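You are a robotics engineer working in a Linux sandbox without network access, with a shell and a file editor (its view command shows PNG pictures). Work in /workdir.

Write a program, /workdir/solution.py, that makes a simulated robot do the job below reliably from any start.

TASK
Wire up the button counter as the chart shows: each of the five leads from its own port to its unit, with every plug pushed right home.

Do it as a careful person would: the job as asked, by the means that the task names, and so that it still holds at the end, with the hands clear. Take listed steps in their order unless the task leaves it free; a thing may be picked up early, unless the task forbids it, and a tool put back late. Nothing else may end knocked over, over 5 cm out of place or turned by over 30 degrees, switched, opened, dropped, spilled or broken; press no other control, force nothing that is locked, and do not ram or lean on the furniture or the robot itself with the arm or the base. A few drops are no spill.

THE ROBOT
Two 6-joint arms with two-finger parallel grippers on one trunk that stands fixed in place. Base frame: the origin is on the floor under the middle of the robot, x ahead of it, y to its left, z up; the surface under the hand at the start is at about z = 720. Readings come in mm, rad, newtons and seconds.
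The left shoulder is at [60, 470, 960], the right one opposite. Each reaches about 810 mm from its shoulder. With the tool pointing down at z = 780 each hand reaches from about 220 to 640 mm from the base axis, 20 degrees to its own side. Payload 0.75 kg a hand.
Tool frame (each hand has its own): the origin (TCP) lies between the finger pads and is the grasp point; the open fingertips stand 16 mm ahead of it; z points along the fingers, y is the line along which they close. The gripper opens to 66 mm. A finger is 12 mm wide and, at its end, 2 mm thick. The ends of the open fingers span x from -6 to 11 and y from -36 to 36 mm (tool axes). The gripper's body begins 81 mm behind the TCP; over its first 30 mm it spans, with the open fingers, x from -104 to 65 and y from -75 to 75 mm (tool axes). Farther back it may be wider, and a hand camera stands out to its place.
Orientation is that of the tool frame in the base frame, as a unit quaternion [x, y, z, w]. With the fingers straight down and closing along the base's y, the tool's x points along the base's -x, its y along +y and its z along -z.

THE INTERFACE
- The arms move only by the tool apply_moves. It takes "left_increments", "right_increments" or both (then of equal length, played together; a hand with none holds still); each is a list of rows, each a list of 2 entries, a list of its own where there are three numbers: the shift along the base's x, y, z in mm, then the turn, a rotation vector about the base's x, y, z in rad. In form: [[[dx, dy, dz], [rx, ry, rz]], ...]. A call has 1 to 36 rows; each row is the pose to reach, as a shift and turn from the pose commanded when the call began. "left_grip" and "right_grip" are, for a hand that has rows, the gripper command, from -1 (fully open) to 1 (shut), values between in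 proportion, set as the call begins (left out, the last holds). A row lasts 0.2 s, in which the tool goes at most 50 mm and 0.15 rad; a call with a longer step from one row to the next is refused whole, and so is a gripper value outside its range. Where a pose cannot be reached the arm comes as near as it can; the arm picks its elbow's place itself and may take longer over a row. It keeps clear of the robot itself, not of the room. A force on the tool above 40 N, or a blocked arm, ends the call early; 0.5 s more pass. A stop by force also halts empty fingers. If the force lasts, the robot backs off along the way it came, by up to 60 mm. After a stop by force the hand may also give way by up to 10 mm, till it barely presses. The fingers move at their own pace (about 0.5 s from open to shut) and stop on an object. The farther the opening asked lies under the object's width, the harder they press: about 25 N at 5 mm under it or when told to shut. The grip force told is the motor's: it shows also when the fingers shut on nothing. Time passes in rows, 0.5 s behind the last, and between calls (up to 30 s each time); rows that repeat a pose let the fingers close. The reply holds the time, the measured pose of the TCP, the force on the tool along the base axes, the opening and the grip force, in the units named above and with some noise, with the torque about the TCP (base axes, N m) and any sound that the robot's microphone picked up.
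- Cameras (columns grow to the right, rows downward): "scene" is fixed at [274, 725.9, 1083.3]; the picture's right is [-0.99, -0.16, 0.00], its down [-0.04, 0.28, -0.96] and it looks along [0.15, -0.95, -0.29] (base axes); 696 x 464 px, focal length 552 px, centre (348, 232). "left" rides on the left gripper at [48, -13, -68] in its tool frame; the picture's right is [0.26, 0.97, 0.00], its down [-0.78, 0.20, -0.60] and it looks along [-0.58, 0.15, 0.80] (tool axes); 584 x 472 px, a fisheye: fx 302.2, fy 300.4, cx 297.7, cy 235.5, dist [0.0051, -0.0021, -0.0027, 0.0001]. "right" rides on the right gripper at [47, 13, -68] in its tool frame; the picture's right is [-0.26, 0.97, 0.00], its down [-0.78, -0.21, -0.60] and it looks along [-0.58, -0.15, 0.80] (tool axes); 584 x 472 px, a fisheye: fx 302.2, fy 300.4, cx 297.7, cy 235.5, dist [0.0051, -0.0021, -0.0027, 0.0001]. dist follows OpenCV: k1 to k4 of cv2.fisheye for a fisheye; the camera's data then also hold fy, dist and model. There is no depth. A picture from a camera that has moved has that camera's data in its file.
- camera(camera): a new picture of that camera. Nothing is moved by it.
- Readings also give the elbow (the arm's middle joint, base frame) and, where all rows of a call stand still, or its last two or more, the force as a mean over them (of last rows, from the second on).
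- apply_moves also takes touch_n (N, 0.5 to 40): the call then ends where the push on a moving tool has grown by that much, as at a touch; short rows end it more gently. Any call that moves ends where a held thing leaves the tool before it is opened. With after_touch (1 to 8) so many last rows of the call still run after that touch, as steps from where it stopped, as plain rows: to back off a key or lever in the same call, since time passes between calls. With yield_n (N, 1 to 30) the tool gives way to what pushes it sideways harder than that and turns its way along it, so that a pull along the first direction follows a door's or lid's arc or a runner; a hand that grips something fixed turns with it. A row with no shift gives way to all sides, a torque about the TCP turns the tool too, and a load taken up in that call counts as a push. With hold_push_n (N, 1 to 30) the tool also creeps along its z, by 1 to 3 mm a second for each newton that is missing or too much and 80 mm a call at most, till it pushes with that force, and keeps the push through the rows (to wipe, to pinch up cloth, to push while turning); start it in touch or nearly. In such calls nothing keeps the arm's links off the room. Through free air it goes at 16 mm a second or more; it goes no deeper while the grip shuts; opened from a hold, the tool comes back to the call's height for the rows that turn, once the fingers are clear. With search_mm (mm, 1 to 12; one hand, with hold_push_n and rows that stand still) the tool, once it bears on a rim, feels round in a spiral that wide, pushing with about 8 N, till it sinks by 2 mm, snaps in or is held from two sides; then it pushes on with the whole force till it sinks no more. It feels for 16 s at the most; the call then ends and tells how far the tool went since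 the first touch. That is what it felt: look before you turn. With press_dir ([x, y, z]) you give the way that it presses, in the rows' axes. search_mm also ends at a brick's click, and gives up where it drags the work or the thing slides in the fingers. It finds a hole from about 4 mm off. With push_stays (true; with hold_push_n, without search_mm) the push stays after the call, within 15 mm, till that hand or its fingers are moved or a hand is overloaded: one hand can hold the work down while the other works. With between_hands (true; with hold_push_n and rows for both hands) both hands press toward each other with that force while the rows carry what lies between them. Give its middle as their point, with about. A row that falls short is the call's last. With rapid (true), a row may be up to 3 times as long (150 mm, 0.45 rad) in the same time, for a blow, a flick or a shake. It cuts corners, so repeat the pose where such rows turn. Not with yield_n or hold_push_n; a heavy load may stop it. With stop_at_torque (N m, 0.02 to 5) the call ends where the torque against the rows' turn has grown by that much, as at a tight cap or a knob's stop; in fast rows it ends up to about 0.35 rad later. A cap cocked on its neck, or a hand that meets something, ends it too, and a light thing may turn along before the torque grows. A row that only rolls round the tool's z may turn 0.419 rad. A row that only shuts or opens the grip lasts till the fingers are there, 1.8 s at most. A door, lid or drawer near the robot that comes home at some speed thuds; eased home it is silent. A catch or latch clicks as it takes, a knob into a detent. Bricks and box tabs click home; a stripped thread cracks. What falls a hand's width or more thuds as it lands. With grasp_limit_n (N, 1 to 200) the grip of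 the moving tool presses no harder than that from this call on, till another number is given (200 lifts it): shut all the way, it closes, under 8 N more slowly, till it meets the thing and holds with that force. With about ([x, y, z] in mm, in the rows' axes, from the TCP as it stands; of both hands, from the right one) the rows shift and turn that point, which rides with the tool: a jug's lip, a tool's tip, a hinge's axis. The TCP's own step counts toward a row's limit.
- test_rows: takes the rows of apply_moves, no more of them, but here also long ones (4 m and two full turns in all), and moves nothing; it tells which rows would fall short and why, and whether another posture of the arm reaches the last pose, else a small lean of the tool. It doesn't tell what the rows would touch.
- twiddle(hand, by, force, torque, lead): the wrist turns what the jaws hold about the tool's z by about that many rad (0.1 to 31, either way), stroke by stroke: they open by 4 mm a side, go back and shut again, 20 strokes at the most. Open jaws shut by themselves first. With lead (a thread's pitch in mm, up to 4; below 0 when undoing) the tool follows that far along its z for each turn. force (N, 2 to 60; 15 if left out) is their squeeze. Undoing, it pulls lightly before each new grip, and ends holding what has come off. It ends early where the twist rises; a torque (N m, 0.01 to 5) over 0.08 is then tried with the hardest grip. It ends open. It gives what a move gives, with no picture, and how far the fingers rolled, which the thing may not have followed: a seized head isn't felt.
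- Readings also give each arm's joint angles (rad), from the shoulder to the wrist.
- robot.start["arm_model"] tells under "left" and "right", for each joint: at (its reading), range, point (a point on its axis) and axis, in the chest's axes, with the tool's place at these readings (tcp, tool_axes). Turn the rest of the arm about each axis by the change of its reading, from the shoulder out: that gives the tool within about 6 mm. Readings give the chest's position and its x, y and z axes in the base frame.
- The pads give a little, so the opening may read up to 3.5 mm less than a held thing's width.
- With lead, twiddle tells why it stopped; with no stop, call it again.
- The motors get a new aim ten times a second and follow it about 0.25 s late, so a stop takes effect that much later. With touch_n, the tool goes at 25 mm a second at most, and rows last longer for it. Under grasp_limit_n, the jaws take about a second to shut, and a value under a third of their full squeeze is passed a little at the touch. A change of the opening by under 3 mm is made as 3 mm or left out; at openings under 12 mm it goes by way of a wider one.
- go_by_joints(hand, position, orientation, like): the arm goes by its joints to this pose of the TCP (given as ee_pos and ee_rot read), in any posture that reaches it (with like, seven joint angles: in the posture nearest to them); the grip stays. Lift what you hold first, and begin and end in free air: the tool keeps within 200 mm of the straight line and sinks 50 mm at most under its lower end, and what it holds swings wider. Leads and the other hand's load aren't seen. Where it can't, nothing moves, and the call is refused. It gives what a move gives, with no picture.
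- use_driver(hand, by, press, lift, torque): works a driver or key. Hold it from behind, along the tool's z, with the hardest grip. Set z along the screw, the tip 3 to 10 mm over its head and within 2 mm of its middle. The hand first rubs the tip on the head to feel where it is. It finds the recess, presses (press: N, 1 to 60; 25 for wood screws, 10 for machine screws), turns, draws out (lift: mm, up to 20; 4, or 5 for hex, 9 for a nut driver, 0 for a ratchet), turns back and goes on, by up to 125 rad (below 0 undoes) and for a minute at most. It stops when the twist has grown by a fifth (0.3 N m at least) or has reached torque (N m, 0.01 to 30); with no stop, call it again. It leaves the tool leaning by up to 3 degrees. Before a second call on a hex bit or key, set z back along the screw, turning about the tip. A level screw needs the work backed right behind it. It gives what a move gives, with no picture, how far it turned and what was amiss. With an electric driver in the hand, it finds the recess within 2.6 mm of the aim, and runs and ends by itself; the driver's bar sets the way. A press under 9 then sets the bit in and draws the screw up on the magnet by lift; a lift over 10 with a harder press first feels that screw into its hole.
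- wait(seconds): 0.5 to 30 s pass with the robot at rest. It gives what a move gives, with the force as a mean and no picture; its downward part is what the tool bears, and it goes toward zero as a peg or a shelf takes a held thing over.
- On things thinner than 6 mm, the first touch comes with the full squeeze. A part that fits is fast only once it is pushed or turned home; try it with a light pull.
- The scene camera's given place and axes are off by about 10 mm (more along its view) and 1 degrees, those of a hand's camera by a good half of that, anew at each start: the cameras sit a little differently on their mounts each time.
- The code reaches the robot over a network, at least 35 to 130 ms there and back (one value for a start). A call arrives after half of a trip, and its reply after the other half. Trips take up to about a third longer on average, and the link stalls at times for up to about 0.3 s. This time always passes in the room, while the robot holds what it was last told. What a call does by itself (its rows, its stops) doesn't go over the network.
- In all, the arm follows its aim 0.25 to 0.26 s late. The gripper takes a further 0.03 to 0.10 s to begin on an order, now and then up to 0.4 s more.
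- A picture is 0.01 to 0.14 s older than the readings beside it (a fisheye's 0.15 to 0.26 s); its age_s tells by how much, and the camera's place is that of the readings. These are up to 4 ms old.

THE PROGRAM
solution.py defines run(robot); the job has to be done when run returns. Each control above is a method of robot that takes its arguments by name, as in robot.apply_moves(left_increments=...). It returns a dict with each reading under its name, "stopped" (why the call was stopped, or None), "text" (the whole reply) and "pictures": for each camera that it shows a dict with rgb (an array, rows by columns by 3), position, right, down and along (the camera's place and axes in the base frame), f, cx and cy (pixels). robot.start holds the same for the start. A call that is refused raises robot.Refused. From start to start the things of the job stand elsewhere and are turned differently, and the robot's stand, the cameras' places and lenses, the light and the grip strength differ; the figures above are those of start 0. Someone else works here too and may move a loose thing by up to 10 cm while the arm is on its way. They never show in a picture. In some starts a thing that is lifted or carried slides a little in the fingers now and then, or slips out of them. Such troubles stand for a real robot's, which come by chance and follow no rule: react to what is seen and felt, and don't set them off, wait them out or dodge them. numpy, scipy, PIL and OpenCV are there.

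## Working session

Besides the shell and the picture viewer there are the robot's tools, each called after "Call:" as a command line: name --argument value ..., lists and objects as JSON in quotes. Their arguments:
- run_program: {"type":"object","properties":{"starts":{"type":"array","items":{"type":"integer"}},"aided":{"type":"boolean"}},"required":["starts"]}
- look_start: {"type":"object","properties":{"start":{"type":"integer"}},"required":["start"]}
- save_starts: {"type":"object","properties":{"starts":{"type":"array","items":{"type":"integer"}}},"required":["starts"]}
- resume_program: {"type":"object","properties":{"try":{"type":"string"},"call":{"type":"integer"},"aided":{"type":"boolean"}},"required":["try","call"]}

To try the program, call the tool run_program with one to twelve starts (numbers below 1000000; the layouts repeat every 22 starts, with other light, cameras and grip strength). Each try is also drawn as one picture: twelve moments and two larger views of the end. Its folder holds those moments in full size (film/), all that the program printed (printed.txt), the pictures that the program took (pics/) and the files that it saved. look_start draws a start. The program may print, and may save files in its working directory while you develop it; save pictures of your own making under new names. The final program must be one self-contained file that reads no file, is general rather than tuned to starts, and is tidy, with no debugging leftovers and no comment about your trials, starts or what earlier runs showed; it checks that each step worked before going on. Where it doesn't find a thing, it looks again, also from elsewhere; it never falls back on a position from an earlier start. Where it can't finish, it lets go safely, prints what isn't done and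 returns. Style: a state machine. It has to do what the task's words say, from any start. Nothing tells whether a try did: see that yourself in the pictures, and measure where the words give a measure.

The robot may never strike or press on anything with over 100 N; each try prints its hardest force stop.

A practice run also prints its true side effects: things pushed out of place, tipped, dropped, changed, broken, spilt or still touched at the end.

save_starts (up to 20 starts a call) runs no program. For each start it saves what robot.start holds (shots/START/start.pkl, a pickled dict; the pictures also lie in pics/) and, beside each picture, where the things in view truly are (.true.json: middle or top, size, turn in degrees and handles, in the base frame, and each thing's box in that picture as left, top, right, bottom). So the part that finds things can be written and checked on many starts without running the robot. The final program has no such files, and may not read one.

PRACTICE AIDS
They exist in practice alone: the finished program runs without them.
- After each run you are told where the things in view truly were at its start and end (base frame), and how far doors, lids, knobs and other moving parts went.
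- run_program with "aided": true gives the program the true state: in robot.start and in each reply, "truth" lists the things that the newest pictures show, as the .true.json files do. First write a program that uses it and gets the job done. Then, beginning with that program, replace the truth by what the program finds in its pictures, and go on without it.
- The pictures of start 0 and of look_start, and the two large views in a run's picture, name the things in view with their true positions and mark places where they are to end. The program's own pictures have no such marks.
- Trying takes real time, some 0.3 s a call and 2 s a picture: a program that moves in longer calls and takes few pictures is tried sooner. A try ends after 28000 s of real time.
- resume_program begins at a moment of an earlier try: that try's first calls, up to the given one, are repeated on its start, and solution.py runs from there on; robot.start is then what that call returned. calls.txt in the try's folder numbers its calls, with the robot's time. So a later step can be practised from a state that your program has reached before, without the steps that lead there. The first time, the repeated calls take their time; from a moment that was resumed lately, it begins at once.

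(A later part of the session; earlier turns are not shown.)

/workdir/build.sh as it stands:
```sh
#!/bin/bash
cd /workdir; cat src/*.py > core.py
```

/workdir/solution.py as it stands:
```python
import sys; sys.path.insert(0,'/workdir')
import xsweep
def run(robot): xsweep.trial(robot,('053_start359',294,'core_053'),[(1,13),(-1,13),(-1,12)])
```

```bash
cd /workdir; cat src/e_plan.py
```

```text
# ---------------------------------------------------------------- choosing what to take, and how

class Grasp(NamedTuple):
    """A way to take a lying plug: how far behind its front, how the hand is turned (degrees), and
    how far the fingertips stay above the table. A high grasp passes over cables that lie beside the plug.

    A keyed plug that stands on its side is taken by its round boot. The hand then makes the quarter turn
    from being tilted one way at the table to being tilted the other way at the port.
    """

    back: int
    lean: float
    roll: float
    flip: float
    clear: float

    @property
    def by_cable(self):
        return self.back > BOOT_END

    @property
    def by_boot(self):
        return self.back == BOOT_END

    @property
    def firm(self):
        """Whether a plug that is held this way can be pushed into a port."""
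        return 10 < self.back < 21 and abs(self.roll) + self.lean / 2 < 28 and not self.flip and self.clear < 2

    @property
    def cost(self):
        if self.by_boot:
            return abs(self.lean + 25) / 50
        return ((0.5 + self.back / 150 if self.by_cable else abs(self.back - 15) / 14)
                + abs(self.lean - 20) / 50 + (self.roll / 18) ** 2 + self.flip / 180
                + (self.clear > 2) * (0.5 + self.lean / 30))

    def opening(self, lead):
        return 20 if self.by_cable else BOOT_WIDTH + 7 if self.by_boot else lead.width + (7 if self.roll else 10)

    def attitude(self, lead):
        """The pose of the plug that is to be taken against that of one that lies flat."""
        roll = turn(0, 0, -90 * self.by_boot * np.sign(self.roll))
        return shift(z=lead.rise(roll)) @ roll

    def tool(self, lead, spot):
        """The tool's pose for a spot on a lead; the spot's x points toward the pin."""
        pose = turn(self.flip, 0, self.roll) @ turn(0, 180 - self.lean)
        pose[2, 3] = self.attitude(lead)[2, 3]
        lowest = apply(pose, np.vstack(fingers(self.opening(lead))))[:, 2].min()
        return spot @ pose @ shift(z=(self.clear - BODY_HEIGHT / 2 - lowest) / pose[2, 2])

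    def hold(self, lead, spot):
        """A plug's pose in the tool once the pads have centred a spot on it and turned its body flat against them."""
        if self.by_boot:
            return spot @ shift(self.back) @ self.attitude(lead)
        along, side = unit(spot[:3, 0] * [1, 0, 1]), np.array([0, -1 if self.flip else 1, 0])
        return pose_of(np.array([along, side, np.cross(along, side)]).T, spot[:3, 3] * [1, 0, 1]) @ shift(self.back)


GRASPS = [Grasp(*choice) for choice in (
    *product((15, 11, 20, 5, 26), (4, 11, 18, 26, 34), (0, -10, 10, -15, 15, -20, 20), (0, 180), (0.7,)),
    *product((15, 11, 20, 5, 26), (4, 11, 18), (0,), (0, 180), (5.2,)),
    *product((BOOT_END,), (-25, -30), (-32, 32), (180,), (-2,)),
    *product(range(50, 231, 12), (4, 18, 34), (0,), (0, 180), (-0.3,)))]


class Plan(NamedTuple):
    """A plug to take at a spot, and the slide along the table that frees it from under other leads.

    Its cable is likely to stay at the `pivot`, so much `tail` behind the boot. Unless the plug
    goes `direct` to its port, it is only to be laid down somewhere handier.
    """

    plug: Plug
    partner: Plug
    port: Port
    grasp: Grasp
    spot: np.ndarray
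    slide: np.ndarray
    pivot: np.ndarray
    tail: float
    arm: Arm = None
    direct: bool = False

    @property
    def tool(self):
        return self.grasp.tool(self.plug.lead, self.spot)


def gripped_well(hold, highest):
    """Whether the pads bear on the middle of a plug's body or on its boot, at most so far above its axis."""
    x, _, z = apply(inv(hold), [3, 0, 14])
    return (-26 < x < -10 or -45 < x < -34) and z < highest


def showing(lead, port, roll):
    """Where a plug is held in front of its port to be measured, with the bare table behind it."""
    return at_port(port, -lead.pin - 95, 0, 28, roll)


def best_roll(arm, lead, port, hold):
    """The handiest roll about the pin for putting in a plug that has the pose `hold` in the tool, with its cost."""
    options = [(np.inf, 0)]
    for roll in (0,) if lead.keyed else (0, -15, 15, -30, 30):
        tools = [pose @ inv(hold) for pose in (at_port(port, roll=roll), showing(lead, port, roll))]
        strain = max(arm.strain(tools[0]), arm.strain(tools[1]) - 0.3)
        if strain < 1 and not collides(tools[0], lead.width):
            options.append((1.5 * strain ** 2 + abs(roll) / 60, roll))
    return min(options)


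def course(lead, first, second, stiffness):
    """Points on the curve that a lead is likely to take between plugs at two poses; the second one may give way."""
    t, back, boot = np.linspace(0, 1, 40)[:, None], [-1, 0, 0], [-BOOT_END, 0, 0]
    weights = np.c_[(1 - t) ** 3, 3 * t * (1 - t) ** 2, 3 * t ** 2 * (1 - t), t ** 3]
    for reach in range(40, 500, 10):
        curve = weights @ np.vstack([apply(first, np.outer([0, reach], back) + boot),
                                     apply(second, np.outer([stiffness * reach, 0], back) + boot)])[:, :2]
        if np.linalg.norm(np.diff(curve, axis=0), axis=1).sum() > lead.length - 20:
            break
    return curve


class Planner:
    """Weighs the ways to take each loose plug.

    The counter's own ports are served first, so that no lead closes a loop over the plugs that lie before them.
    A plug near the table's edge is taken before its lead's other end, whose move could push it over,
    and one that lies below other leads' ports before their plugs bar the way to it.
    A keyed lead is seldom lifted by its cable, which would keep a kink that rolls its plugs on their sides.
    """

    MOVING_COST, UNIT_PORT_COST = 3.0, 3.5

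    def __init__(self, arms, table, wanted):
        self.arms, self.table, self.wanted = arms, table, wanted
        # The plans that failed, the places that plugs were moved from, and the ports whose plug lay on its side.
        self.setbacks, self.left, self.sidelong, self.port_costs = [], [], [], {}

    def tipping(self, port):
        """By how much to roll a plug that is held on its side when it is laid down.

        It is tipped over to either side in turn. One that goes to a unit, where the hand
        has room to tilt, is left standing every third time, to be taken by its boot.
        """
        self.sidelong.append(port)
        return 0 if self._standing(port) else 45 * (-1) ** self.sidelong.count(port)

    def _standing(self, port):
        return port.on_unit and self.sidelong.count(port) % 3 == 1

    def _partner(self, plug):
        return next((other for other in self.table.plugs_of(plug.lead) if other is not plug), None)

    def _port(self, plug):
        """The port that a plug belongs in: the left plug of a lead goes to its left port."""
        ports, partner = self.wanted[plug.lead], self._partner(plug)
        divide = partner.middle[1] if partner else np.mean([port.y for port in ports])
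        return ports[0] if plug.middle[1] > divide else ports[-1]

    def _port_cost(self, arm, lead, port, grasp):
        """How handy it is for an arm to put in a plug that it has taken with such a grasp."""
        grasp = grasp if grasp.by_boot else Grasp(15, grasp.lean, 0, 0, -1)
        if (arm, port, grasp) not in self.port_costs:
            hold = grasp.hold(lead, inv(grasp.tool(lead, np.eye(4))))
            self.port_costs[arm, port, grasp] = best_roll(arm, lead, port, hold)[0]
        return self.port_costs[arm, port, grasp]

    def _hindrance(self, plug, port):
        """What it costs to serve a port now: its lead may come to lie on loose plugs, or across their way."""
        lead, partner = plug.lead, self._partner(plug)
        if partner:
            curve = course(lead, at_port(port), partner.lying, 0.4)[:30]
        else:
            curve = course(lead, *map(at_port, lead.ports), 1)
        cost = self.UNIT_PORT_COST * port.on_unit + max(0, Table.EDGE + 20 - curve[:, 0].min()) / 30
        cost += (4 * partner.peril if partner else 0) - 3 * plug.peril
        empty = [socket for other in LEADS if other is not lead for socket in self.wanted[other]]
        if any(abs(plug.middle[1] - socket.y) < 80 for socket in empty):
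            cost -= 6 * np.clip((plug.middle[0] + 70) / 25, 0, 1)
        for other in self.table.plugs:
            if other.lead is not lead:
                body = apply(other.lying, [[[0, 0, 0]], [[-25, 0, 0]], [[-50, 0, 0]]])[..., :2]
                cost += 2 * np.exp(-(np.linalg.norm(curve - body, axis=2).min() / 35) ** 2)
                cost += 0.4 * ((other.middle[1] - port.y) * (self._port(other).y - port.y) < 0)
        return cost

    def _clutter(self, lead, points, directions):
        """For each mm along a trail: other leads beside the plug or its cable, those over it, and its own colour."""
        across = np.arange(-16, 17)
        strip = points[:, None] + across[:, None] * (directions[:, None, ::-1] * [-1, 1])
        others = np.clip(2 * cv2.blur(self.table.read(self.table.others(lead), strip), (3, 3)) - 0.8, 0, 1)
        own = self.table.read(self.table.maps[lead], strip)
        beside = (others * (np.abs(across) < np.where(TRAIL > BOOT_END, 12, lead.width / 2 + 7)[:, None])).max(1)
        over = (others[:, 15:18].mean(1) > np.maximum(0.4, own[:, 15:18].mean(1))) & (TRAIL > -lead.pin)
        return beside, over, own[:, 13:20].max(1)

    def _ways(self, plug, port):
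        """The ways to take a plug, each with the risk that it snags and how much other leads lie beside the grasp."""
        points, directions = self.table.trail(plug)
        beside, over, own = self._clutter(plug.lead, points, directions)
        crossings, partner = TRAIL[over], self._partner(plug)
        for back, grasps in groupby(GRASPS, lambda grasp: grasp.back):
            zone, index = np.abs(TRAIL - back) < 11, back - TRAIL[0]
            if plug.fitted and (back < BOOT_END or back == BOOT_END and self._standing(port)):
                spot = plug.lying @ shift(-back)
            elif back > BOOT_END and own[zone].mean() > 0.6:
                spot = shift(*points[index], LYING) @ turn(np.degrees(np.arctan2(*directions[index, ::-1])))
            else:
                continue
            ahead, behind = crossings[crossings < back - 9], crossings[crossings >= back - 9].min(initial=999) - back
            length = ahead.max() + plug.lead.pin + 12 if len(ahead) else 20 * (behind > 120)
            length = min(length, 130) if plug.fitted else 110
            slid = spot[:2, 3] - length * spot[:2, 0]
            slid[0] = np.clip(slid[0], min(spot[0, 3], Table.EDGE + 30), -60 if length > 20 else max(spot[0, 3], -60))
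            snag = 5 * np.clip(1.3 - (behind - length) / 80, 0, 1) + 3 * (behind < 11) + length / 150
            snag += max(0, Table.EDGE + 22 - spot[0, 3]) / 2
            slide, pivot = np.r_[slid - spot[:2, 3], 0], min(back + np.clip(behind, 100, 190), TRAIL[-1])
            for grasp in grasps:
                plan = Plan(plug, partner, port, grasp, spot, slide, points[pivot - TRAIL[0]], pivot - BOOT_END)
                yield plan, snag, beside[zone].mean() * (0.25 if grasp.clear > 2 else 1)

    def _options(self, plug, busy):
        """The plans for one plug, with their costs short of what the arm's reach adds."""
        lead, port = plug.lead, self._port(plug)
        setbacks = [old.grasp for old in self.setbacks if old.plug.lead is lead and old.plug.near(plug.middle, 25)]
        order = self._hindrance(plug, port) + 2 * (not plug.fitted) - 0.5 * plug.inspected
        for way, snag, clutter in self._ways(plug, port):
            grasp = way.grasp
            cost = order + grasp.cost + snag + 4 * clutter + lead.keyed * grasp.by_cable * grasp.back / 45
            cost += (not grasp.by_boot) * (2 * self.sidelong.count(port) + 3 * self._standing(port))
            cost += sum(0.3 + 1.2 * (abs(old.back - grasp.back) < 14) + 0.5 * (old == grasp) for old in setbacks)
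            for arm in self.arms:
                plan, switch = way._replace(arm=arm), 0.3 * (arm is not busy)
                if not grasp.by_boot:
                    yield cost + switch + self.MOVING_COST, plan
                if (grasp.firm or grasp.by_boot) and plug.flat and clutter < 0.15:
                    yield cost + switch + self._port_cost(arm, lead, port, grasp), plan._replace(direct=True)

    def _reach_cost(self, arm, tool, opening):
        seated = [[-BODY_LENGTH - 12, 0, port.y - 7, port.y + 7, 6]
                  for lead in LEADS for port in lead.ports if port not in self.wanted[lead]]
        obstacles, above = np.vstack([OBSTACLES, *seated]), tool @ shift(z=-90)
        if collides(tool, opening, obstacles) or collides(above, 50):
            return np.inf
        strain = arm.strain(tool)
        return np.inf if strain > 1 or arm.strain(above) > 1.3 else strain ** 2

    def choose(self, busy):
        """The cheapest plan, or None. `busy` is the arm that is at work already."""
        options = [option for plug in self.table.plugs for option in self._options(plug, busy)]
        best, least = None, np.inf
        for cost, plan in sorted(options, key=lambda option: option[0]):
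            if cost >= least:
                break
            cost += self._reach_cost(plan.arm, plan.tool, plan.grasp.opening(plan.plug.lead))
            if cost < least and self._reach_cost(plan.arm, shift(*plan.slide) @ plan.tool, 12) < np.inf:
                best, least = plan, cost
        return best

    def place(self, plan, hold, lifted):
        """A clear place for a held plug, near the pose it was lifted from, where it can be taken to a port; or None."""
        lead, table, here = plan.plug.lead, self.table, (lifted @ BODY_MIDDLE)[:2, 3]
        free = cv2.blur(table.others(lead), (3, 3)) < 0.4
        if plan.partner:
            free &= np.linalg.norm(table.cells[..., :2] - plan.partner.middle[:2], axis=2) > 20
        room = cv2.distanceTransform(np.uint8(free), cv2.DIST_L2, 3)
        anchors = [np.array([-50, port.y]) for port in lead.ports if port not in self.wanted[lead]]
        self.left.append((lead, plan.plug.middle[:2]))
        options, trailing = [], np.clip((plan.grasp.back - 60) / 50, 0, 1)
        for x, y, yaw in product(range(-240, -69, 20), range(-480, 361, 20), range(-120, 121, 20)):
            pose = shift(x, y, LYING) @ turn(yaw) @ inv(BODY_MIDDLE)
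            axis = apply(pose, [[-back, 0, 0] for back in range(-lead.pin, max(plan.grasp.back, 70), 10)])
            stretch = sum(max(0, np.linalg.norm(axis[-1, :2] - anchor) + 100 - lead.length) for anchor in anchors)
            cost = np.clip(28 - table.read(room, axis), 0, None).max() / 6 + stretch / 20
            cost += np.hypot(*([x, y] - here)) / 150 + abs(heading(inv(lifted) @ pose)) / 120 + abs(x + 140) / 200
            cost += trailing * self._drag_cost(plan, pose) + (1 - trailing) * self._kink_cost(plan, pose)
            cost += sum(1.5 for other, place in self.left if other is lead and np.hypot(*([x, y] - place)) < 25)
            options.append((cost, pose))
        best, least = None, np.inf
        for cost, pose in sorted(options, key=lambda option: option[0]):
            if cost >= least:
                break
            cost += self._reach_cost(plan.arm, pose @ inv(hold), 30)
            if cost < least:
                cost += self._next_cost(lead, plan.port, pose)
            if cost < least:
                best, least = pose, cost
        return best

    @staticmethod
    def _drag_cost(plan, pose):
        """A plug that is held far back on its cable only trails: how far a pose is from one it can be drawn to."""
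        hand, back = apply(pose, [-plan.grasp.back, 0, 0]), plan.grasp.back
        pull = plan.plug.middle - hand
        return (np.linalg.norm(hand + back * unit(pull) - pose[:3, 3]) + 2 * max(0, back - np.linalg.norm(pull))) / 25

    @staticmethod
    def _kink_cost(plan, pose):
        """A cable that is pushed back or sharply bent rears up and rolls its plug, which matters for a keyed one."""
        chord = apply(pose, [-BOOT_END, 0, 0])[:2] - plan.pivot
        cost = max(0, np.degrees(np.arccos(unit(chord) @ pose[:2, 0])) - 25) / 30
        cost += max(0, 0.9 * plan.tail - np.linalg.norm(chord)) / 40
        return cost * (1 if plan.plug.lead.keyed else 0.3)

    def _next_cost(self, lead, port, pose):
        """How handy a plug that lies at a pose is to put into its port."""
        costs, grasps = [4.0], [Grasp(15, lean, 0, 0, 0.7) for lean in (11, 26)]
        if self._standing(port):
            costs, grasps = [8.0], [grasp for grasp in GRASPS if grasp.by_boot]
        for arm, grasp in product(self.arms, grasps):
            cost = self._port_cost(arm, lead, port, grasp)
            if cost < min(costs):
                tool = grasp.tool(lead, pose @ shift(-grasp.back))
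                costs.append(cost + 2 * self._reach_cost(arm, tool, grasp.opening(lead)))
        return min(costs)
```

```bash
cd /workdir; cat src/f_job.py
```

```text
# ---------------------------------------------------------------- the job

# Poses of the hands (x, y, z, yaw, lean): for learning the arms' errors from the print, and for overlooking the table.
TOURS = {
    "right": [(-110, -40, 60, 0, 42), (-90, -60, 40, 75, 25), (-90, -150, 60, 5, 35),
              (-80, -40, 40, -45, 25), (-70, -10, 25, 10, 35), (-70, -270, 60, -10, 25)],
    "left": [(-110, 130, 60, -15, 42), (-90, 110, 40, -65, 25), (-80, 200, 70, -5, 38),
             (-80, 160, 40, 25, 30), (-70, 100, 25, -10, 38), (-70, 300, 60, -10, 35)],
}
OVERLOOKS = [(x, y, 210, 0, lean) for y in (-330, -60, 230) for x, lean in ((-150, 10), (-240, 0))]

# Where a pin is aimed, try after try, in steps of what its socket forgives.
AIMS = [(0, 0), (0, 0), (0, -1), (0, 1), (1, 0), (-1, 0), (0.7, 1.7), (-0.7, -1.7), (-0.7, 1.7), (0.7, -1.7)]
# How far a pin's tip rises when the soft joints begin to push.
TIP_RISE = 1.2

# The pushes (N) that feel whether a pin goes in, each with the depth that it must reach. A boot bears less.
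FEELS = [(4, -np.inf), (7, -np.inf), (8, 1.7), (11, 2.5), (14, 3.5)]
GENTLE_FEELS = [(3, -np.inf), (6, 2.8), (8, 3.8)]

# How a plug is worked in, row by row, as a lift and a roll (degrees): a round one is twisted, a keyed one rocked.
TWIST = [(-1, 4), (-1, 7), (0, 3), (1, -4), (1, -7), (0, -3), (0, 0)]
ROCK = [(-2, 0), (-2, 0), (2, 0), (2, 0), (-2, 0), (-2, 0), (2, 0), (2, 0), (0, 0)]
STILL = [(0, 0)] * 2


class Seating:
    """A plug that is in a port: how to hold and see it, the push that snapped it home, and how far it stands out."""

    def __init__(self, plan, lean, roll):
        self.plan, self.roll = plan._replace(grasp=Grasp(17, lean, 0, 0, 0)), roll
        self.hold = inv(shift(-17) @ turn(0, 180 - lean) @ shift(z=-13))
        self.view = shift(-5, 0, 5) @ at_port(plan.port, roll=roll) @ inv(self.hold) @ shift(z=-60)
        self.snap_force, self.gap, self.pushes = None, 0.0, 0
        self.home = self.checked = self.strained = self.missed = False


class Job:
    """The state machine. Each state is a method that returns the next one."""

    MOST_STEPS, MOST_CHOICES, MOST_BLIND_SURVEYS, MOST_PUSHES = 600, 110, 4, 5
    HARDEST_PUSH, HARDEST_AT_RIM = 25.0, 16.0

    def __init__(self, robot):
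        self.rig, self.table = Rig(robot), Table()
        self.wanted, self.seatings = {lead: list(lead.ports) for lead in LEADS}, {}
        self.planner = Planner(self.rig.arms, self.table, self.wanted)
        self.arm, self.focus, self.blind_surveys, self.stirred = self.rig.arms[1], np.array([-150, 230]), 0, False
        # The plug at hand: its pose in the tool, the tool's pose where it was lifted, and how putting it in goes.
        self.plan = self.hold = self.lifted = self.aim = self.snap_force = None
        self.roll = self.misses = self.choices = 0

    def run(self):
        state = self.calibrate
        for _ in range(self.MOST_STEPS):
            try:
                state = state()
            except self.rig.robot.Refused as refusal:
                print("A call was refused:", refusal)
                state = self.recover
            if state is None:
                break
        self.finish()

    # -- helpers

    @property
    def lead(self):
        return self.plan.plug.lead

    def park(self):
        self.arm.travel(hand_pose(-200, 70 + 400 * self.arm.sign, 170, 0, 25), opening=66)

    def use(self, arm):
        """One arm works at a time, while the other waits at its own side."""
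        if arm is not self.arm:
            self.park()
            self.arm = arm
        return arm

    def look_at_table(self):
        picture = self.arm.look()
        camera = self.arm.camera(picture)
        self.table.update(picture, camera, self.wanted)
        for port, seating in self.seatings.items():
            seating.missed |= not seating.checked and vacant(picture, camera, seating.plan.plug.lead, port)
        return picture

    def unfinished(self):
        """Whether a port is still empty, and it is worth going on."""
        patient = self.choices <= self.MOST_CHOICES and self.blind_surveys <= self.MOST_BLIND_SURVEYS
        return patient and any(self.wanted.values())

    def confirm(self, point):
        """Whether a plug of the lead at hand is known to lie at a point; it then counts as inspected."""
        seen = [plug for plug in self.table.plugs_of(self.lead) if plug.near(point, 25)]
        for plug in seen:
            plug.inspected = True
        return bool(seen)

    def holds_plug(self):
        return self.arm.width > (BOOT_WIDTH if self.plan.grasp.by_boot else BODY_HEIGHT) - 2.5

    def holds_upright(self):
        """Whether a plug is held so that it can be put in: a keyed one not by its body's broad faces."""
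        if self.plan.grasp.by_boot:
            return abs(self.arm.width - BOOT_WIDTH) < 2.5
        return self.arm.width > self.lead.width - 3

    def holds_anything(self):
        return self.arm.width > 0.35

    def let_go(self):
        """Opens the fingers a little and draws them off along their length."""
        self.arm.grip(max(self.arm.width, self.lead.width) + 10)
        self.arm.move(self.arm.pose @ shift(z=-60))

    def lay(self, tool):
        """Lays what is held on the table with the tool at about this pose, and looks where the plug has got to."""
        arm = self.arm
        tool = shift(z=max(0.5, 1 - PORT_HEIGHT - apply(tool, np.vstack(fingers(30)))[:, 2].min())) @ tool
        self.focus = (tool @ self.hold @ BODY_MIDDLE)[:2, 3]
        if not arm.travel(shift(z=25) @ tool, height=40) and self.holds_anything():
            return False
        arm.move(tool)
        self.let_go()
        arm.move(tool @ shift(z=-90), opening=50)
        self.look_at_table()
        self.confirm(self.focus)
        return True

    def setback(self):
        self.planner.setbacks.append(self.plan)

    def note_stir(self):
        """The lead at hand is being moved, and with it perhaps others."""
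        for seating in self.seatings.values():
            seating.checked = False
        self.table.forget(self.lead)
        self.stirred, self.misses = True, 0

    def note_tug(self):
        """What was carried has caught on something, so any plug that was home may have been pulled."""
        for seating in self.seatings.values():
            seating.strained = True

    def tip(self):
        """Where the held plug's tip is: how deep in the port, and how far (y, z) aside of its middle."""
        return apply(self.arm.pose @ self.hold, [self.lead.pin, 0, 0]) - [0, self.plan.port.y, 0]

    def on_line(self):
        return self.holds_plug() and np.linalg.norm(self.tip()[1:]) < 5.8

    def tool_at(self, depth, y=0.0, z=0.0, roll=0.0):
        """The tool's pose that puts the held plug's tip there."""
        return at_port(self.plan.port, depth - self.lead.pin, y, z, self.roll + roll) @ inv(self.hold)

    def press(self, force, still=False, aim=(0, 0)):
        """Pushes the held plug on, and listens for its snap. Returns how deep it is."""
        depth = max(self.tip()[0], 0) + 1
        motion = STILL if still or self.plan.grasp.by_boot else ROCK if self.lead.keyed else TWIST
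        poses = [self.tool_at(depth, aim[0], aim[1] + lift, roll) for lift, roll in motion]
        self.arm.press(poses, [0, self.plan.port.y, 0], force)
        if self.arm.reply.get("heard") and self.tip()[0] > self.lead.pin - 5:
            self.snap_force = self.snap_force or force
        return self.tip()[0]

    def ease_off(self):
        self.arm.press([self.arm.pose], [0, self.plan.port.y, 0], 0)

    def regrip(self, seating):
        """Takes hold of a plug that is in its port."""
        self.plan, self.hold, self.roll, self.snap_force = seating.plan, seating.hold, seating.roll, None
        arm, tool = self.use(self.plan.arm), self.tool_at(self.lead.pin - seating.gap)
        arm.travel(tool @ shift(z=-50), opening=self.lead.width + 12)
        for height in (25, 12, 0):
            arm.move(tool @ shift(z=-height))
        arm.grip(0)
        return self.holds_plug()

    def seated(self):
        """The pose of the plug in the port at hand by a new picture, or None if none is seen there."""
        picture = self.arm.look()
        self.rig.sight(picture)
        return fit_seated(picture, self.lead, at_port(self.plan.port, roll=self.roll))

    # -- states

    def calibrate(self):
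        """Each hand looks at the units' print from several sides, and again from elsewhere if it sees too little."""
        for arm in self.rig.arms:
            self.use(arm)
            for offset in (shift(), shift(-25, -20 * arm.sign, 15), shift(-10, 30 * arm.sign, 30)):
                if len(arm.sightings) < Arm.SIGHTINGS_NEEDED:
                    for view in TOURS[arm.side]:
                        arm.travel(offset @ hand_pose(*view), height=0, opening=66)
                        self.rig.sight(arm.look())
            if len(arm.sightings) < Arm.SIGHTINGS_NEEDED:
                print("The counter and its units were not found.")
                return None
        return self.survey

    def survey(self):
        """Overlooks the table till all loose plugs are known, and at least once after the leads were `stirred`.

        A hidden plug is sought along its cable. Each survey that follows a fruitless one looks from other places.
        """
        offset = shift(0, 45 * (-1) ** self.blind_surveys, -60) if self.blind_surveys else shift()
        yaw = 25 * ((self.blind_surveys + 1) // 2) * (-1) ** self.blind_surveys
        for x, y, z, _, lean in sorted(OVERLOOKS, key=lambda view: np.hypot(*(view[:2] - self.focus))):
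            if not self.stirred and len(self.table.plugs) == sum(map(len, self.wanted.values())):
                break
            self.use(self.rig.arms[int(y > 100)]).travel(offset @ hand_pose(x, y, z, yaw, lean), opening=66)
            self.look_at_table()
            self.stirred = False
        for lead, ports in self.wanted.items():
            known = [plug.middle for plug in self.table.plugs_of(lead)]
            known += [np.array([-70, port.y]) for port in lead.ports if port not in ports]
            if len(known) < 2:
                self.table.trace_end(lead, *known)
        return self.choose

    def choose(self):
        self.choices += 1
        if not self.unfinished() or any(seating.missed for seating in self.seatings.values()):
            return self.check
        plan = self.planner.choose(self.arm)
        if plan is None:
            self.blind_surveys += 1
            for lead in LEADS:
                self.table.forget(lead)
            return self.survey
        self.plan, self.focus = plan, plan.plug.middle[:2]
        return self.approach if plan.plug.inspected else self.inspect

    def inspect(self):
        """Looks at the chosen plug from above: is it still there, and what lies around it?"""
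        plug = self.plan.plug
        self.table.plugs[self.table.plugs.index(plug)] = Plug(plug.lead, plug.lying)
        if not self.use(self.plan.arm).travel(self.plan.tool @ shift(z=-90), opening=50):
            self.setback()
            return self.survey
        self.rig.sight(self.look_at_table())
        if self.confirm(plug.middle):
            return self.choose
        self.setback()
        return self.survey

    def approach(self):
        """Comes down toward the plug or its cable, and corrects the aim by a close look."""
        plug, grasp, arm = self.plan.plug, self.plan.grasp, self.use(self.plan.arm)
        plug.inspected = False
        arm.travel(self.plan.tool @ shift(z=-90), opening=grasp.opening(self.lead))
        for height in (80, 45) if grasp.by_cable else (35,):
            arm.move(self.plan.tool @ shift(z=-height))
            if grasp.by_cable:
                self.look_at_table()
                spot = self.table.align(self.lead, self.plan.spot)
            else:
                picture = arm.look()
                pose, share = fit_lying(picture, arm.camera(picture), self.lead, plug.pose, [2, 2, 1.5, 6, 3, 4])
                spot = Plug(self.lead, pose).lying @ shift(-grasp.back) if share > 0.35 else None
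            if spot is None or collides(grasp.tool(self.lead, spot) @ shift(z=-3), 0):
                self.setback()
                arm.move(self.plan.tool @ shift(z=-90))
                return self.survey
            self.plan = self.plan._replace(spot=spot)
        return self.grasp

    def grasp(self):
        """Sets the fingers down on both sides, shuts them and checks what they have got."""
        arm, lead, grasp, tool = self.arm, self.lead, self.plan.grasp, self.plan.tool
        for height in (22, 10, 0):
            arm.move(tool @ shift(z=-height))
        if arm.pose[2, 3] - tool[2, 3] > 1:
            arm.move(shift(z=-0.5) @ tool)
        shut = arm.pose[2, 3] - tool[2, 3] < 7 and arm.grip(0) and arm.width < np.hypot(lead.width, BODY_HEIGHT)
        if not (shut and (self.holds_anything() if grasp.by_cable else self.holds_plug())):
            self.setback()
            self.let_go()
            return self.survey
        self.hold = grasp.hold(lead, inv(arm.pose) @ self.plan.spot)
        alone = self.plan.direct or arm.width < lead.width - 0.4 and not (grasp.by_cable or grasp.flip)
        self.plan = self.plan._replace(direct=alone and self.holds_upright() and gripped_well(self.hold, 4))
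        self.note_stir()
        return self.lift

    def lift(self):
        """Draws the plug from under any lead that lies on it, raises it, and looks whether it came free."""
        arm, tool = self.arm, self.plan.tool
        self.lifted = shift(*self.plan.slide) @ tool
        arm.move(shift(z=5) @ tool)
        if not arm.travel(shift(z=6) @ self.lifted, height=-50):
            self.lifted = tool
            return self.put_back
        if not arm.travel(shift(z=75 if self.plan.direct else 55) @ self.lifted, height=-50):
            return self.put_back
        if self.holds_plug() and not self.plan.grasp.by_cable and draped(arm.look(), self.lead, self.hold):
            return self.put_back
        return self.present if self.plan.direct else self.set_down

    def present(self):
        """Holds the plug in front of its port and measures how it sits in the fingers."""
        arm, lead, port = self.arm, self.lead, self.plan.port
        cost, self.roll = best_roll(arm, lead, port, self.hold)
        if cost == np.inf or self.misses == len(AIMS) or not self.holds_upright():
            return self.set_down
        if not arm.travel(showing(lead, port, self.roll) @ inv(self.hold), height=0 if self.misses else 45):
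            return self.put_back
        hold, share = (fit_held_by_boot if self.plan.grasp.by_boot else fit_held)(arm.look(), lead, self.hold)
        if share < 0.3 or not self.holds_upright():
            return self.set_down
        self.hold = hold
        fit = gripped_well(hold, 5) and arm.strain(self.tool_at(lead.pin)) < 1.2
        return self.line_up if fit and not collides(self.tool_at(lead.pin - 4), lead.width) else self.set_down

    def line_up(self):
        """Brings the pin up to the socket."""
        arm, forgiven = self.arm, 1.2 if self.lead.keyed and not self.plan.grasp.by_boot else 2.0
        target = self.aim = np.array(AIMS[self.misses]) * forgiven - [0, TIP_RISE]
        arm.move(self.tool_at(-45, target[0], target[1] + 5), self.tool_at(-24, *target))
        if not arm.reached(self.tool_at(-24)):
            return self.put_back
        self.rig.sight(arm.look())
        for again in range(4):
            for depth in (-24, -13, -3)[not again:]:
                arm.move(self.tool_at(depth, *target))
            miss = self.tip()[1:] - self.aim
            if np.linalg.norm(miss) < forgiven / 2 or not self.holds_plug():
                break
            target = np.clip(target - 0.7 * miss, -10, 10)
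        self.snap_force = None
        return self.enter if self.on_line() else self.back_off

    def enter(self):
        """Feels with a light push whether the pin goes in. A plug that is held by its boot is then taken anew."""
        for force, least in GENTLE_FEELS if self.plan.grasp.by_boot else FEELS:
            depth = self.press(force, force < 8 or force == 8 and self.lead.keyed, self.aim)
            if depth < least or not self.on_line():
                return self.back_off
            if depth > 4.5:
                break
        if self.plan.grasp.by_boot:
            self.press(11)
            return self.release
        return self.push

    def push(self):
        """Works the plug in, harder whenever it stalls, till it snaps home; one more push then beds it."""
        seating, depth, force, stalls = self.seatings.get(self.plan.port), self.tip()[0], 10.0, 0
        hardest = self.HARDEST_PUSH
        if seating and seating.snap_force and seating.gap < 5:
            force, stalls = seating.snap_force, 1
            hardest = min(hardest, force + (3 if seating.gap < 2 else 6))
        while not self.snap_force and stalls < 3 and depth < self.lead.pin + 4 and self.on_line():
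            gain = self.press(force) - depth
            depth += gain
            if gain < 1.5 and not self.snap_force:
                limit = hardest if seating or depth > self.lead.pin - 7 else self.HARDEST_AT_RIM
                stalls += force >= limit and gain < 0.7
                force = min(force + 3, limit)
        if self.snap_force:
            self.press(force)
        return self.release if self.snap_force or seating else self.back_off

    def back_off(self):
        """Draws a plug back that didn't snap home. One that resists this or has left the fingers may be in its port."""
        self.ease_off()
        if self.holds_plug():
            self.arm.move(shift(-max(self.tip()[0], 0) - 18) @ self.arm.pose)
        self.misses += 1
        return self.present if self.tip()[0] < 1 and self.holds_plug() else self.release

    def release(self):
        """Eases off, lets go and looks whether the plug is home."""
        arm, lead, port = self.arm, self.lead, self.plan.port
        self.ease_off()
        if port in self.wanted[lead]:
            self.wanted[lead].remove(port)
            self.seatings[port] = Seating(self.plan, np.degrees(np.arcsin(self.hold[2, 0])), self.roll)
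        seating, held, felt = self.seatings[port], self.holds_plug(), np.clip(lead.pin - self.tip()[0], 0, lead.pin)
        self.let_go()
        arm.move(seating.view, opening=50)
        pose = self.seated()
        if pose is None and not held and seating.pushes:
            self.wanted[lead] = [other for other in lead.ports if other is port or other in self.wanted[lead]]
            del self.seatings[port]
            return self.recover
        seating.gap, seating.pushes = felt if pose is None else -pose[0, 3], seating.pushes + 1
        seating.snap_force = self.snap_force or seating.snap_force
        near = 3 if seating.snap_force else 0.8 if seating.pushes > 1 else -np.inf
        seating.home, seating.strained = seating.gap < near and (held or pose is not None), False
        self.focus, self.blind_surveys = np.array([-150, np.mean([other.y for other in lead.ports])]), 0
        return self.survey if seating.home or seating.pushes >= self.MOST_PUSHES else self.reseat

    def reseat(self):
        """Takes hold of a plug that may stand out of its port, to push it again."""
        return self.push if self.regrip(self.seatings[self.plan.port]) else self.release

    def swap_ends(self):
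        """A keyed plug that won't lie flat can go only into its unit, so the one there is moved to the counter."""
        lead, (counter_port, unit_port) = self.lead, self.lead.ports
        if self.regrip(Seating(self.seatings[unit_port].plan, 18, 0)):
            self.arm.move(shift(-60) @ self.arm.pose, pace=10)
        if self.tip()[0] > -5 or not self.holds_plug():
            return self.release
        del self.seatings[unit_port]
        self.wanted[lead], self.plan = list(lead.ports), self.plan._replace(port=counter_port)
        self.lifted = at_port(unit_port, -130, 0, LYING) @ inv(self.hold)
        self.note_stir()
        return self.present

    def set_down(self):
        """Lays the held plug on a clear spot, to be taken anew."""
        if not self.holds_anything() or self.plan.grasp.by_boot:
            return self.put_back
        port, stubborn = self.plan.port, False
        if self.holds_plug() and not self.holds_upright():
            stubborn = port in self.planner.sidelong and not port.on_unit
            self.hold = unrolled(self.hold) @ turn(0, 0, self.planner.tipping(port))
        place = self.planner.place(self.plan, self.hold, self.lifted @ self.hold)
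        if place is None or not self.lay(place @ inv(self.hold)):
            return self.put_back
        return self.swap_ends if stubborn and self.wanted[self.lead] == [port] else self.survey

    def put_back(self):
        """Returns a plug that has caught on something to where it was lifted, which takes the strain off."""
        self.setback()
        self.note_tug()
        return self.survey if self.holds_anything() and self.lay(self.lifted) else self.recover

    def recover(self):
        """After a plug was lost from the fingers: gets clear and seeks it."""
        self.focus = self.arm.pose[:2, 3]
        self.arm.grip(max(self.arm.width + 8, 26))
        self.arm.move(shift(z=max(0, 70 - self.arm.pose[2, 3])) @ self.arm.pose)
        if self.plan:
            self.table.forget(self.lead)
        return self.survey

    def check(self):
        """Looks at a port whose plug was missed in a picture, and at the end at all; in any doubt it pushes again."""
        for port, seating in sorted(self.seatings.items(), key=lambda item: (item[1].plan.arm.sign, item[0].y)):
            if seating.checked or self.unfinished() and not seating.missed:
                continue
            seating.checked, seating.missed, self.plan, self.roll = True, False, seating.plan, seating.roll
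            self.use(seating.plan.arm).travel(seating.view, height=40, opening=50)
            pose = self.seated()
            seating.gap = 0.0 if pose is None else -pose[0, 3]
            seating.home = not (pose is None or seating.strained) and seating.gap < 1 and abs(heading(pose)) < 3
            if not seating.home:
                return self.reseat
        return self.survey if self.unfinished() else None

    def finish(self):
        if self.arm.squeeze > 5 and self.holds_anything():
            self.ease_off()
            if self.tip()[0] < 1:
                self.lay(self.lifted)
            if self.arm.squeeze > 5:
                self.let_go()
        self.park()
        missing = [f"{lead.colour} lead at {port.name}" for lead in LEADS for port in lead.ports
                   if port not in self.seatings or not self.seatings[port].home]
        print("Not pushed home: " + ", ".join(missing) if missing else "All five leads are plugged in.")


def run(robot):
    Job(robot).run()
```

```bash
cd /workdir; ./build.sh; cp core.py solution.py; cp core.py cores/core_071.py; python -m pyflakes solution.py 2>/dev/null | head; awk 'length>120' solution.py | wc -l; cat devsol.py; cat brief.py; cat devres.py
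```

```text
0
"""development wrapper: runs core.Job with logging against the truth (when aided)"""
import sys; sys.path.insert(0,'/workdir')
import core
from exp import *
from core import *
STATES='calibrate survey choose inspect approach grasp lift present line_up enter push back_off release reseat swap_ends set_down put_back recover check'.split()
def run(robot,Base=Job,most=1500,resume=None,until=None):
    r=Proxy(robot); t0=time.process_time(); w0=time.time(); B=open('brief.txt','w')
    def brief(t): B.write(t); B.flush()
    class J(Base):
        def O(s):
            b=s.rig.board[:3,3]; return np.array([496.7+50*round((b[0]-497)/50),50*round(b[1]/50),765.5])
        def true(s,lead,P):
            L,pin=LEN[lead.colour]; c=apply(P,[pin-L/2,0,0])
            T=[(np.array(t['centre'])-s.O(),t['yaw']+90,90-t['tilt']) for t in r.truth if t['name']==lead.colour+' plug']
            return c,(min(T,key=lambda t:np.linalg.norm(t[0]-c)) if T else (c*np.nan,np.nan,np.nan))
        def err(s,lead,P):
            c,(m,yaw,pitch)=s.true(lead,P); d=show(P)
            return np.r_[c-m,(d[3]-yaw+180)%360-180,d[4]-pitch].round(1)
        def held(s): return s.err(s.lead,s.arm.pose@s.hold)
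        def press(s,force,still=False,*a):
            out=super().press(force,still,*a); h=s.arm.reply.get('heard') or ''; st=s.arm.reply['stopped'] or ''
            log('      F %d%s'%(force,'s' if still else 'w'),s.tip().round(1),'err',s.held(),s.arm.force,h,st[30:60])
            brief(' %d:%.0f%s'%(force,out,'*' if h else '!' if st else '')); return out
        def seated(s):
            g=super().seated(); e=s.err(s.lead,at_port(s.plan.port)); t='None' if g is None else '%.1f'%-g[0,3]
            log('      gap',s.plan.port.name,t,g is None or round(heading(g),1),'true',e); brief(' gap%s/%s'%(t,e[0])); return g
    def wrap(name):
        f=getattr(Base,name)
        def g(s,*a):
            n=r.n; out=f(s,*a); p=s.plan; x=''; to=getattr(out,'__name__',None)
            if name=='calibrate': x=(s.rig.board[:3,3],[len(a.sightings) for a in s.rig.arms])
            if name=='survey': x=' '.join('%s(%d,%d,%d)%s%s'%(g.lead.colour[:3],*g.middle[:2],heading(g.pose),'' if g.fitted else '?','!' if np.abs(s.err(g.lead,g.pose)[:3]).max()>8 else '') for g in s.table.plugs)
            if name=='choose' and to in('inspect','approach'):
                x='%s %s %.2f %s %s %s %s slide %s err %s'%(p.plug.lead.colour,show(p.plug.pose).round().astype(int).tolist(),p.plug.score,p.arm.side,tuple(p.grasp),p.port.name,'direct' if p.direct else 'move',p.slide[:2].round(),s.err(p.plug.lead,p.plug.pose).tolist())
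                if to=='approach': brief('\n%4d %s(%d,%d,%d)%s %s%s%s%s:'%(n,p.plug.lead.colour[:3],*p.plug.middle[:2],heading(p.plug.pose),'' if p.plug.fitted else '?',p.arm.side[0],str(tuple(p.grasp)).replace(' ','').replace(',0,0,0.7',''),'s%d'%np.linalg.norm(p.slide) if np.linalg.norm(p.slide)>21 else '','>'+p.port.name[:7] if p.direct else ' move'))
                else: brief(' i')
            if name in('grasp','present') and s.hold is not None and s.arm.squeeze>5: x='w %.1f/%d err %s roll %d pads %s'%(s.arm.width,s.arm.squeeze,s.held(),s.roll,apply(inv(s.hold),[3,0,14]).round(1))
            if name in('set_down','turn_over','put_back','recover','reseat','back_off','swap_ends'): brief(' '+name.upper())
            if (name,to) in(('grasp','survey'),('approach','survey'),('inspect','survey'),('choose','survey')): brief(' %s-FAIL'%name.upper())
            if (name,to)==('choose','check'): brief('\n%4d check%s'%(n,' MISSED-FAIL %s'%[p.name for p,g in s.seatings.items() if g.missed] if s.unfinished() else ''))
            log('%4d %-8s'%(n,name),'->',to,x)
            if r.n>most: log('too many calls'); return None
            if until and until(s,name,to): log('until'); s.finish=lambda:None; return None
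            return out
        g.__name__=name; setattr(J,name,g)
    for name in STATES: wrap(name)
    j=J.__new__(J) if resume else J(r)
    if resume:
        import devres; old,first=devres.resumed(r,*resume); j.__dict__.update(Job(Replay(resume[3][0] if len(resume)>3 else resume[0])).__dict__); j.__dict__.update(old.__dict__); j.calibrate=getattr(j,first); r.n=resume[1]; most+=r.n
    run0=Arm._run; held0=core.fit_held; grip0=Arm.grip; draped0=core.draped
    def _run(a,path,lags,*x,**k):
        ok=run0(a,path,lags,*x,**k); miss=np.linalg.norm((a.linkage.forward(path[-1])[0]-a.linkage.forward(a.angles)[0])[:3,3])
        reach=[l for l in a.reply['text'].split('\n') if 'out of reach' in l]; st=a.reply['stopped'] or ''
        if not ok or miss>9 or a.reply.get('heard') or reach: log('      call',r.n,'miss %.1f'%miss,show(a.pose)[:3],a.force,a.reply.get('heard') or '',st[:80],reach[0][-90:] if reach else '')
        if st or reach: brief(' <%d %s>'%(r.n,'force' if 'force on' in st else 'blocked' if 'blocked' in st else 'reach' if reach else st[:40]))
        return ok
    def held(*a):
        h=held0(*a); log('      held share %.2f'%h[1],'moved',show(inv(a[2])@h[0])); brief(' h'+('%.2f'%h[1])[1:]); return h
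    def grip(a,o):
        ok=grip0(a,o)
        if o==0: log('      shut',a.width,a.squeeze); brief(' w%.1f'%a.width)
        return ok
    def draped(*a):
        d=draped0(*a)
        if d: log('      draped',r.n); brief(' DRAPED%d'%r.n)
        return d
    boot0=core.fit_held_by_boot
    def boot(*a):
        h=boot0(*a); log('      boot share %.2f'%h[1],'moved',show(inv(a[2])@h[0])); brief(' b'+('%.2f'%h[1])[1:]); return h
    core.fit_held_by_boot=boot
    Arm._run=_run; core.fit_held=held; Arm.grip=grip; core.draped=draped
    try: j.run()
    except Exception: log(traceback.format_exc()); brief('\n'+traceback.format_exc()[-400:])
    core.fit_held_by_boot=boot0; Arm._run=run0; core.fit_held=held0; Arm.grip=grip0; core.draped=draped0
    t='END calls %d cpu %.0f wall %.0f missing %s'%(r.n,time.process_time()-t0,time.time()-w0,[p.name for l in LEADS for p in l.ports if p not in j.seatings or not j.seatings[p].home]); log(t); brief('\n'+t+'\n'); r.save()
"""the unusual lines of each run's brief"""
import sys,re
for d in sys.argv[1:]:
    print('==',d)
    for l in open(d+'/brief.txt').read().split('\n'):
        l=re.sub(r'( i)+','',l); l=re.sub(r'( \d+:-?\d+){4,}( \d+:-?\d+\*)',r' ..\2',l); l=re.sub(r' gap(-?0\.\d|-1\.\d)/(-0.3|0.2|0.7)',' g',l)
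        if re.search('SET_|PUT_|BACK|FAIL|RES|REC|<|END|Err|None',l.replace('INSPECT-FAIL','')): print(l.replace('INSPECT-FAIL','IF')[:330])
"""a Job that goes on from a resumed moment, with the calibration of a logged run of the same start"""
import sys; sys.path.insert(0,'/workdir')
from core import *
from devrun import *
def calibrated(j,run):
    L=load_log(run); k=0
    for name,kw,rep in L[1:]:
        if name=='camera':
            a=j.rig.arms[kw['camera']=='left']; a.width=66
            live=j.rig.robot; j.rig.robot=type('R',(),{'camera':lambda s,camera:rep})()
            j.rig.sight(a.look()); j.rig.robot=live; k+=1
            if k==12: break
        else:
            for a in j.rig.arms: a._read(rep)
def first_start(run):
    with open(f'/workdir/runs/{run}/log.pkl','rb') as f: return pickle.load(f)[2]
def seat_all(j,but=()):
    for lead in LEADS:
        for port in lead.ports:
            if port.name in but: continue
            arm=j.rig.arms[int(port.y>100)]; g=Grasp(15,26,0,0,0.7); plug=Plug(lead,shift(-100,0,LYING),1)
            plan=Plan(plug,None,port,g,shift(-115,0,LYING),np.zeros(3),np.zeros(2),100,arm,True)
            s=j.seatings[port]=Seating(plan,26,0); s.home=True; s.snap_force=13.; s.pushes=1
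            j.wanted[lead].remove(port)
class Handover(Exception): pass
def resumed(robot,run,n,old,parent=None,into=None):
    """replays a logged run through its own version of the program, and hands its state to the present one"""
    import importlib.util, core
    spec=importlib.util.spec_from_file_location('old','/workdir/cores/%s.py'%old); c=importlib.util.module_from_spec(spec); spec.loader.exec_module(c)
    import os
    core=into or core
    cache='/workdir/tmp/state_%s_%d.pkl'%(run,n); sys.modules['old']=c
    if not os.path.exists(cache):
        r=Replay(run); off=0
        if parent:
            j0,first=resumed(r,*parent,into=c); j=c.Job(Replay(parent[0])); j.__dict__.update(j0.__dict__); state=getattr(j,first); off=parent[1]; sys.modules['old']=c
        else: j=c.Job(r); state=j.calibrate
        while r.n+off<n: state=state()
        assert r.n+off==n,r.n
        j.rig.robot=None; pickle.dump((j,state.__name__),open(cache,'wb'))
    class U(pickle.Unpickler):
        def find_class(s,m,name):
            if m=='old' and name=='Plan' and 'partner' not in c.Plan._fields: return OldPlan
            if m=='old' and name in('Lead','Port'): return Same
            return getattr(core,name) if m=='old' else super().find_class(m,name)
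    class Same:
        def __new__(cls,name,*rest): return {**{l.colour:l for l in core.LEADS},**{p.name:p for l in core.LEADS for p in l.ports}}[name]
    class OldPlan:
        def __new__(cls,plug,*rest): return core.Plan(plug,None,*rest)
    j,state=U(open(cache,'rb')).load(); j.rig.robot=robot
    same={l:l for l in core.LEADS}
    def fix(p): p.lead=same[p.lead]
    for p in j.table.plugs+[j.plan.plug]+[s.plan.plug for s in j.seatings.values()]+[s.plug for s in j.planner.setbacks]: fix(p)
    j.planner.__dict__.setdefault('sidelong',[]); j.planner.port_costs={}
    j.planner.left=[(same[l],p) for l,p in j.planner.left]
    return j,state
def greens(r):
    T=r.camera(camera='scene')['truth']
    return ' | '.join('%d,%d,%d:%s'%(t['centre'][0]-547,t['centre'][1]+100,(t['yaw']+270)%360-180,[round(z-720) for z in t['foot_top_z']]) for t in T if t['name']=='green plug')
```

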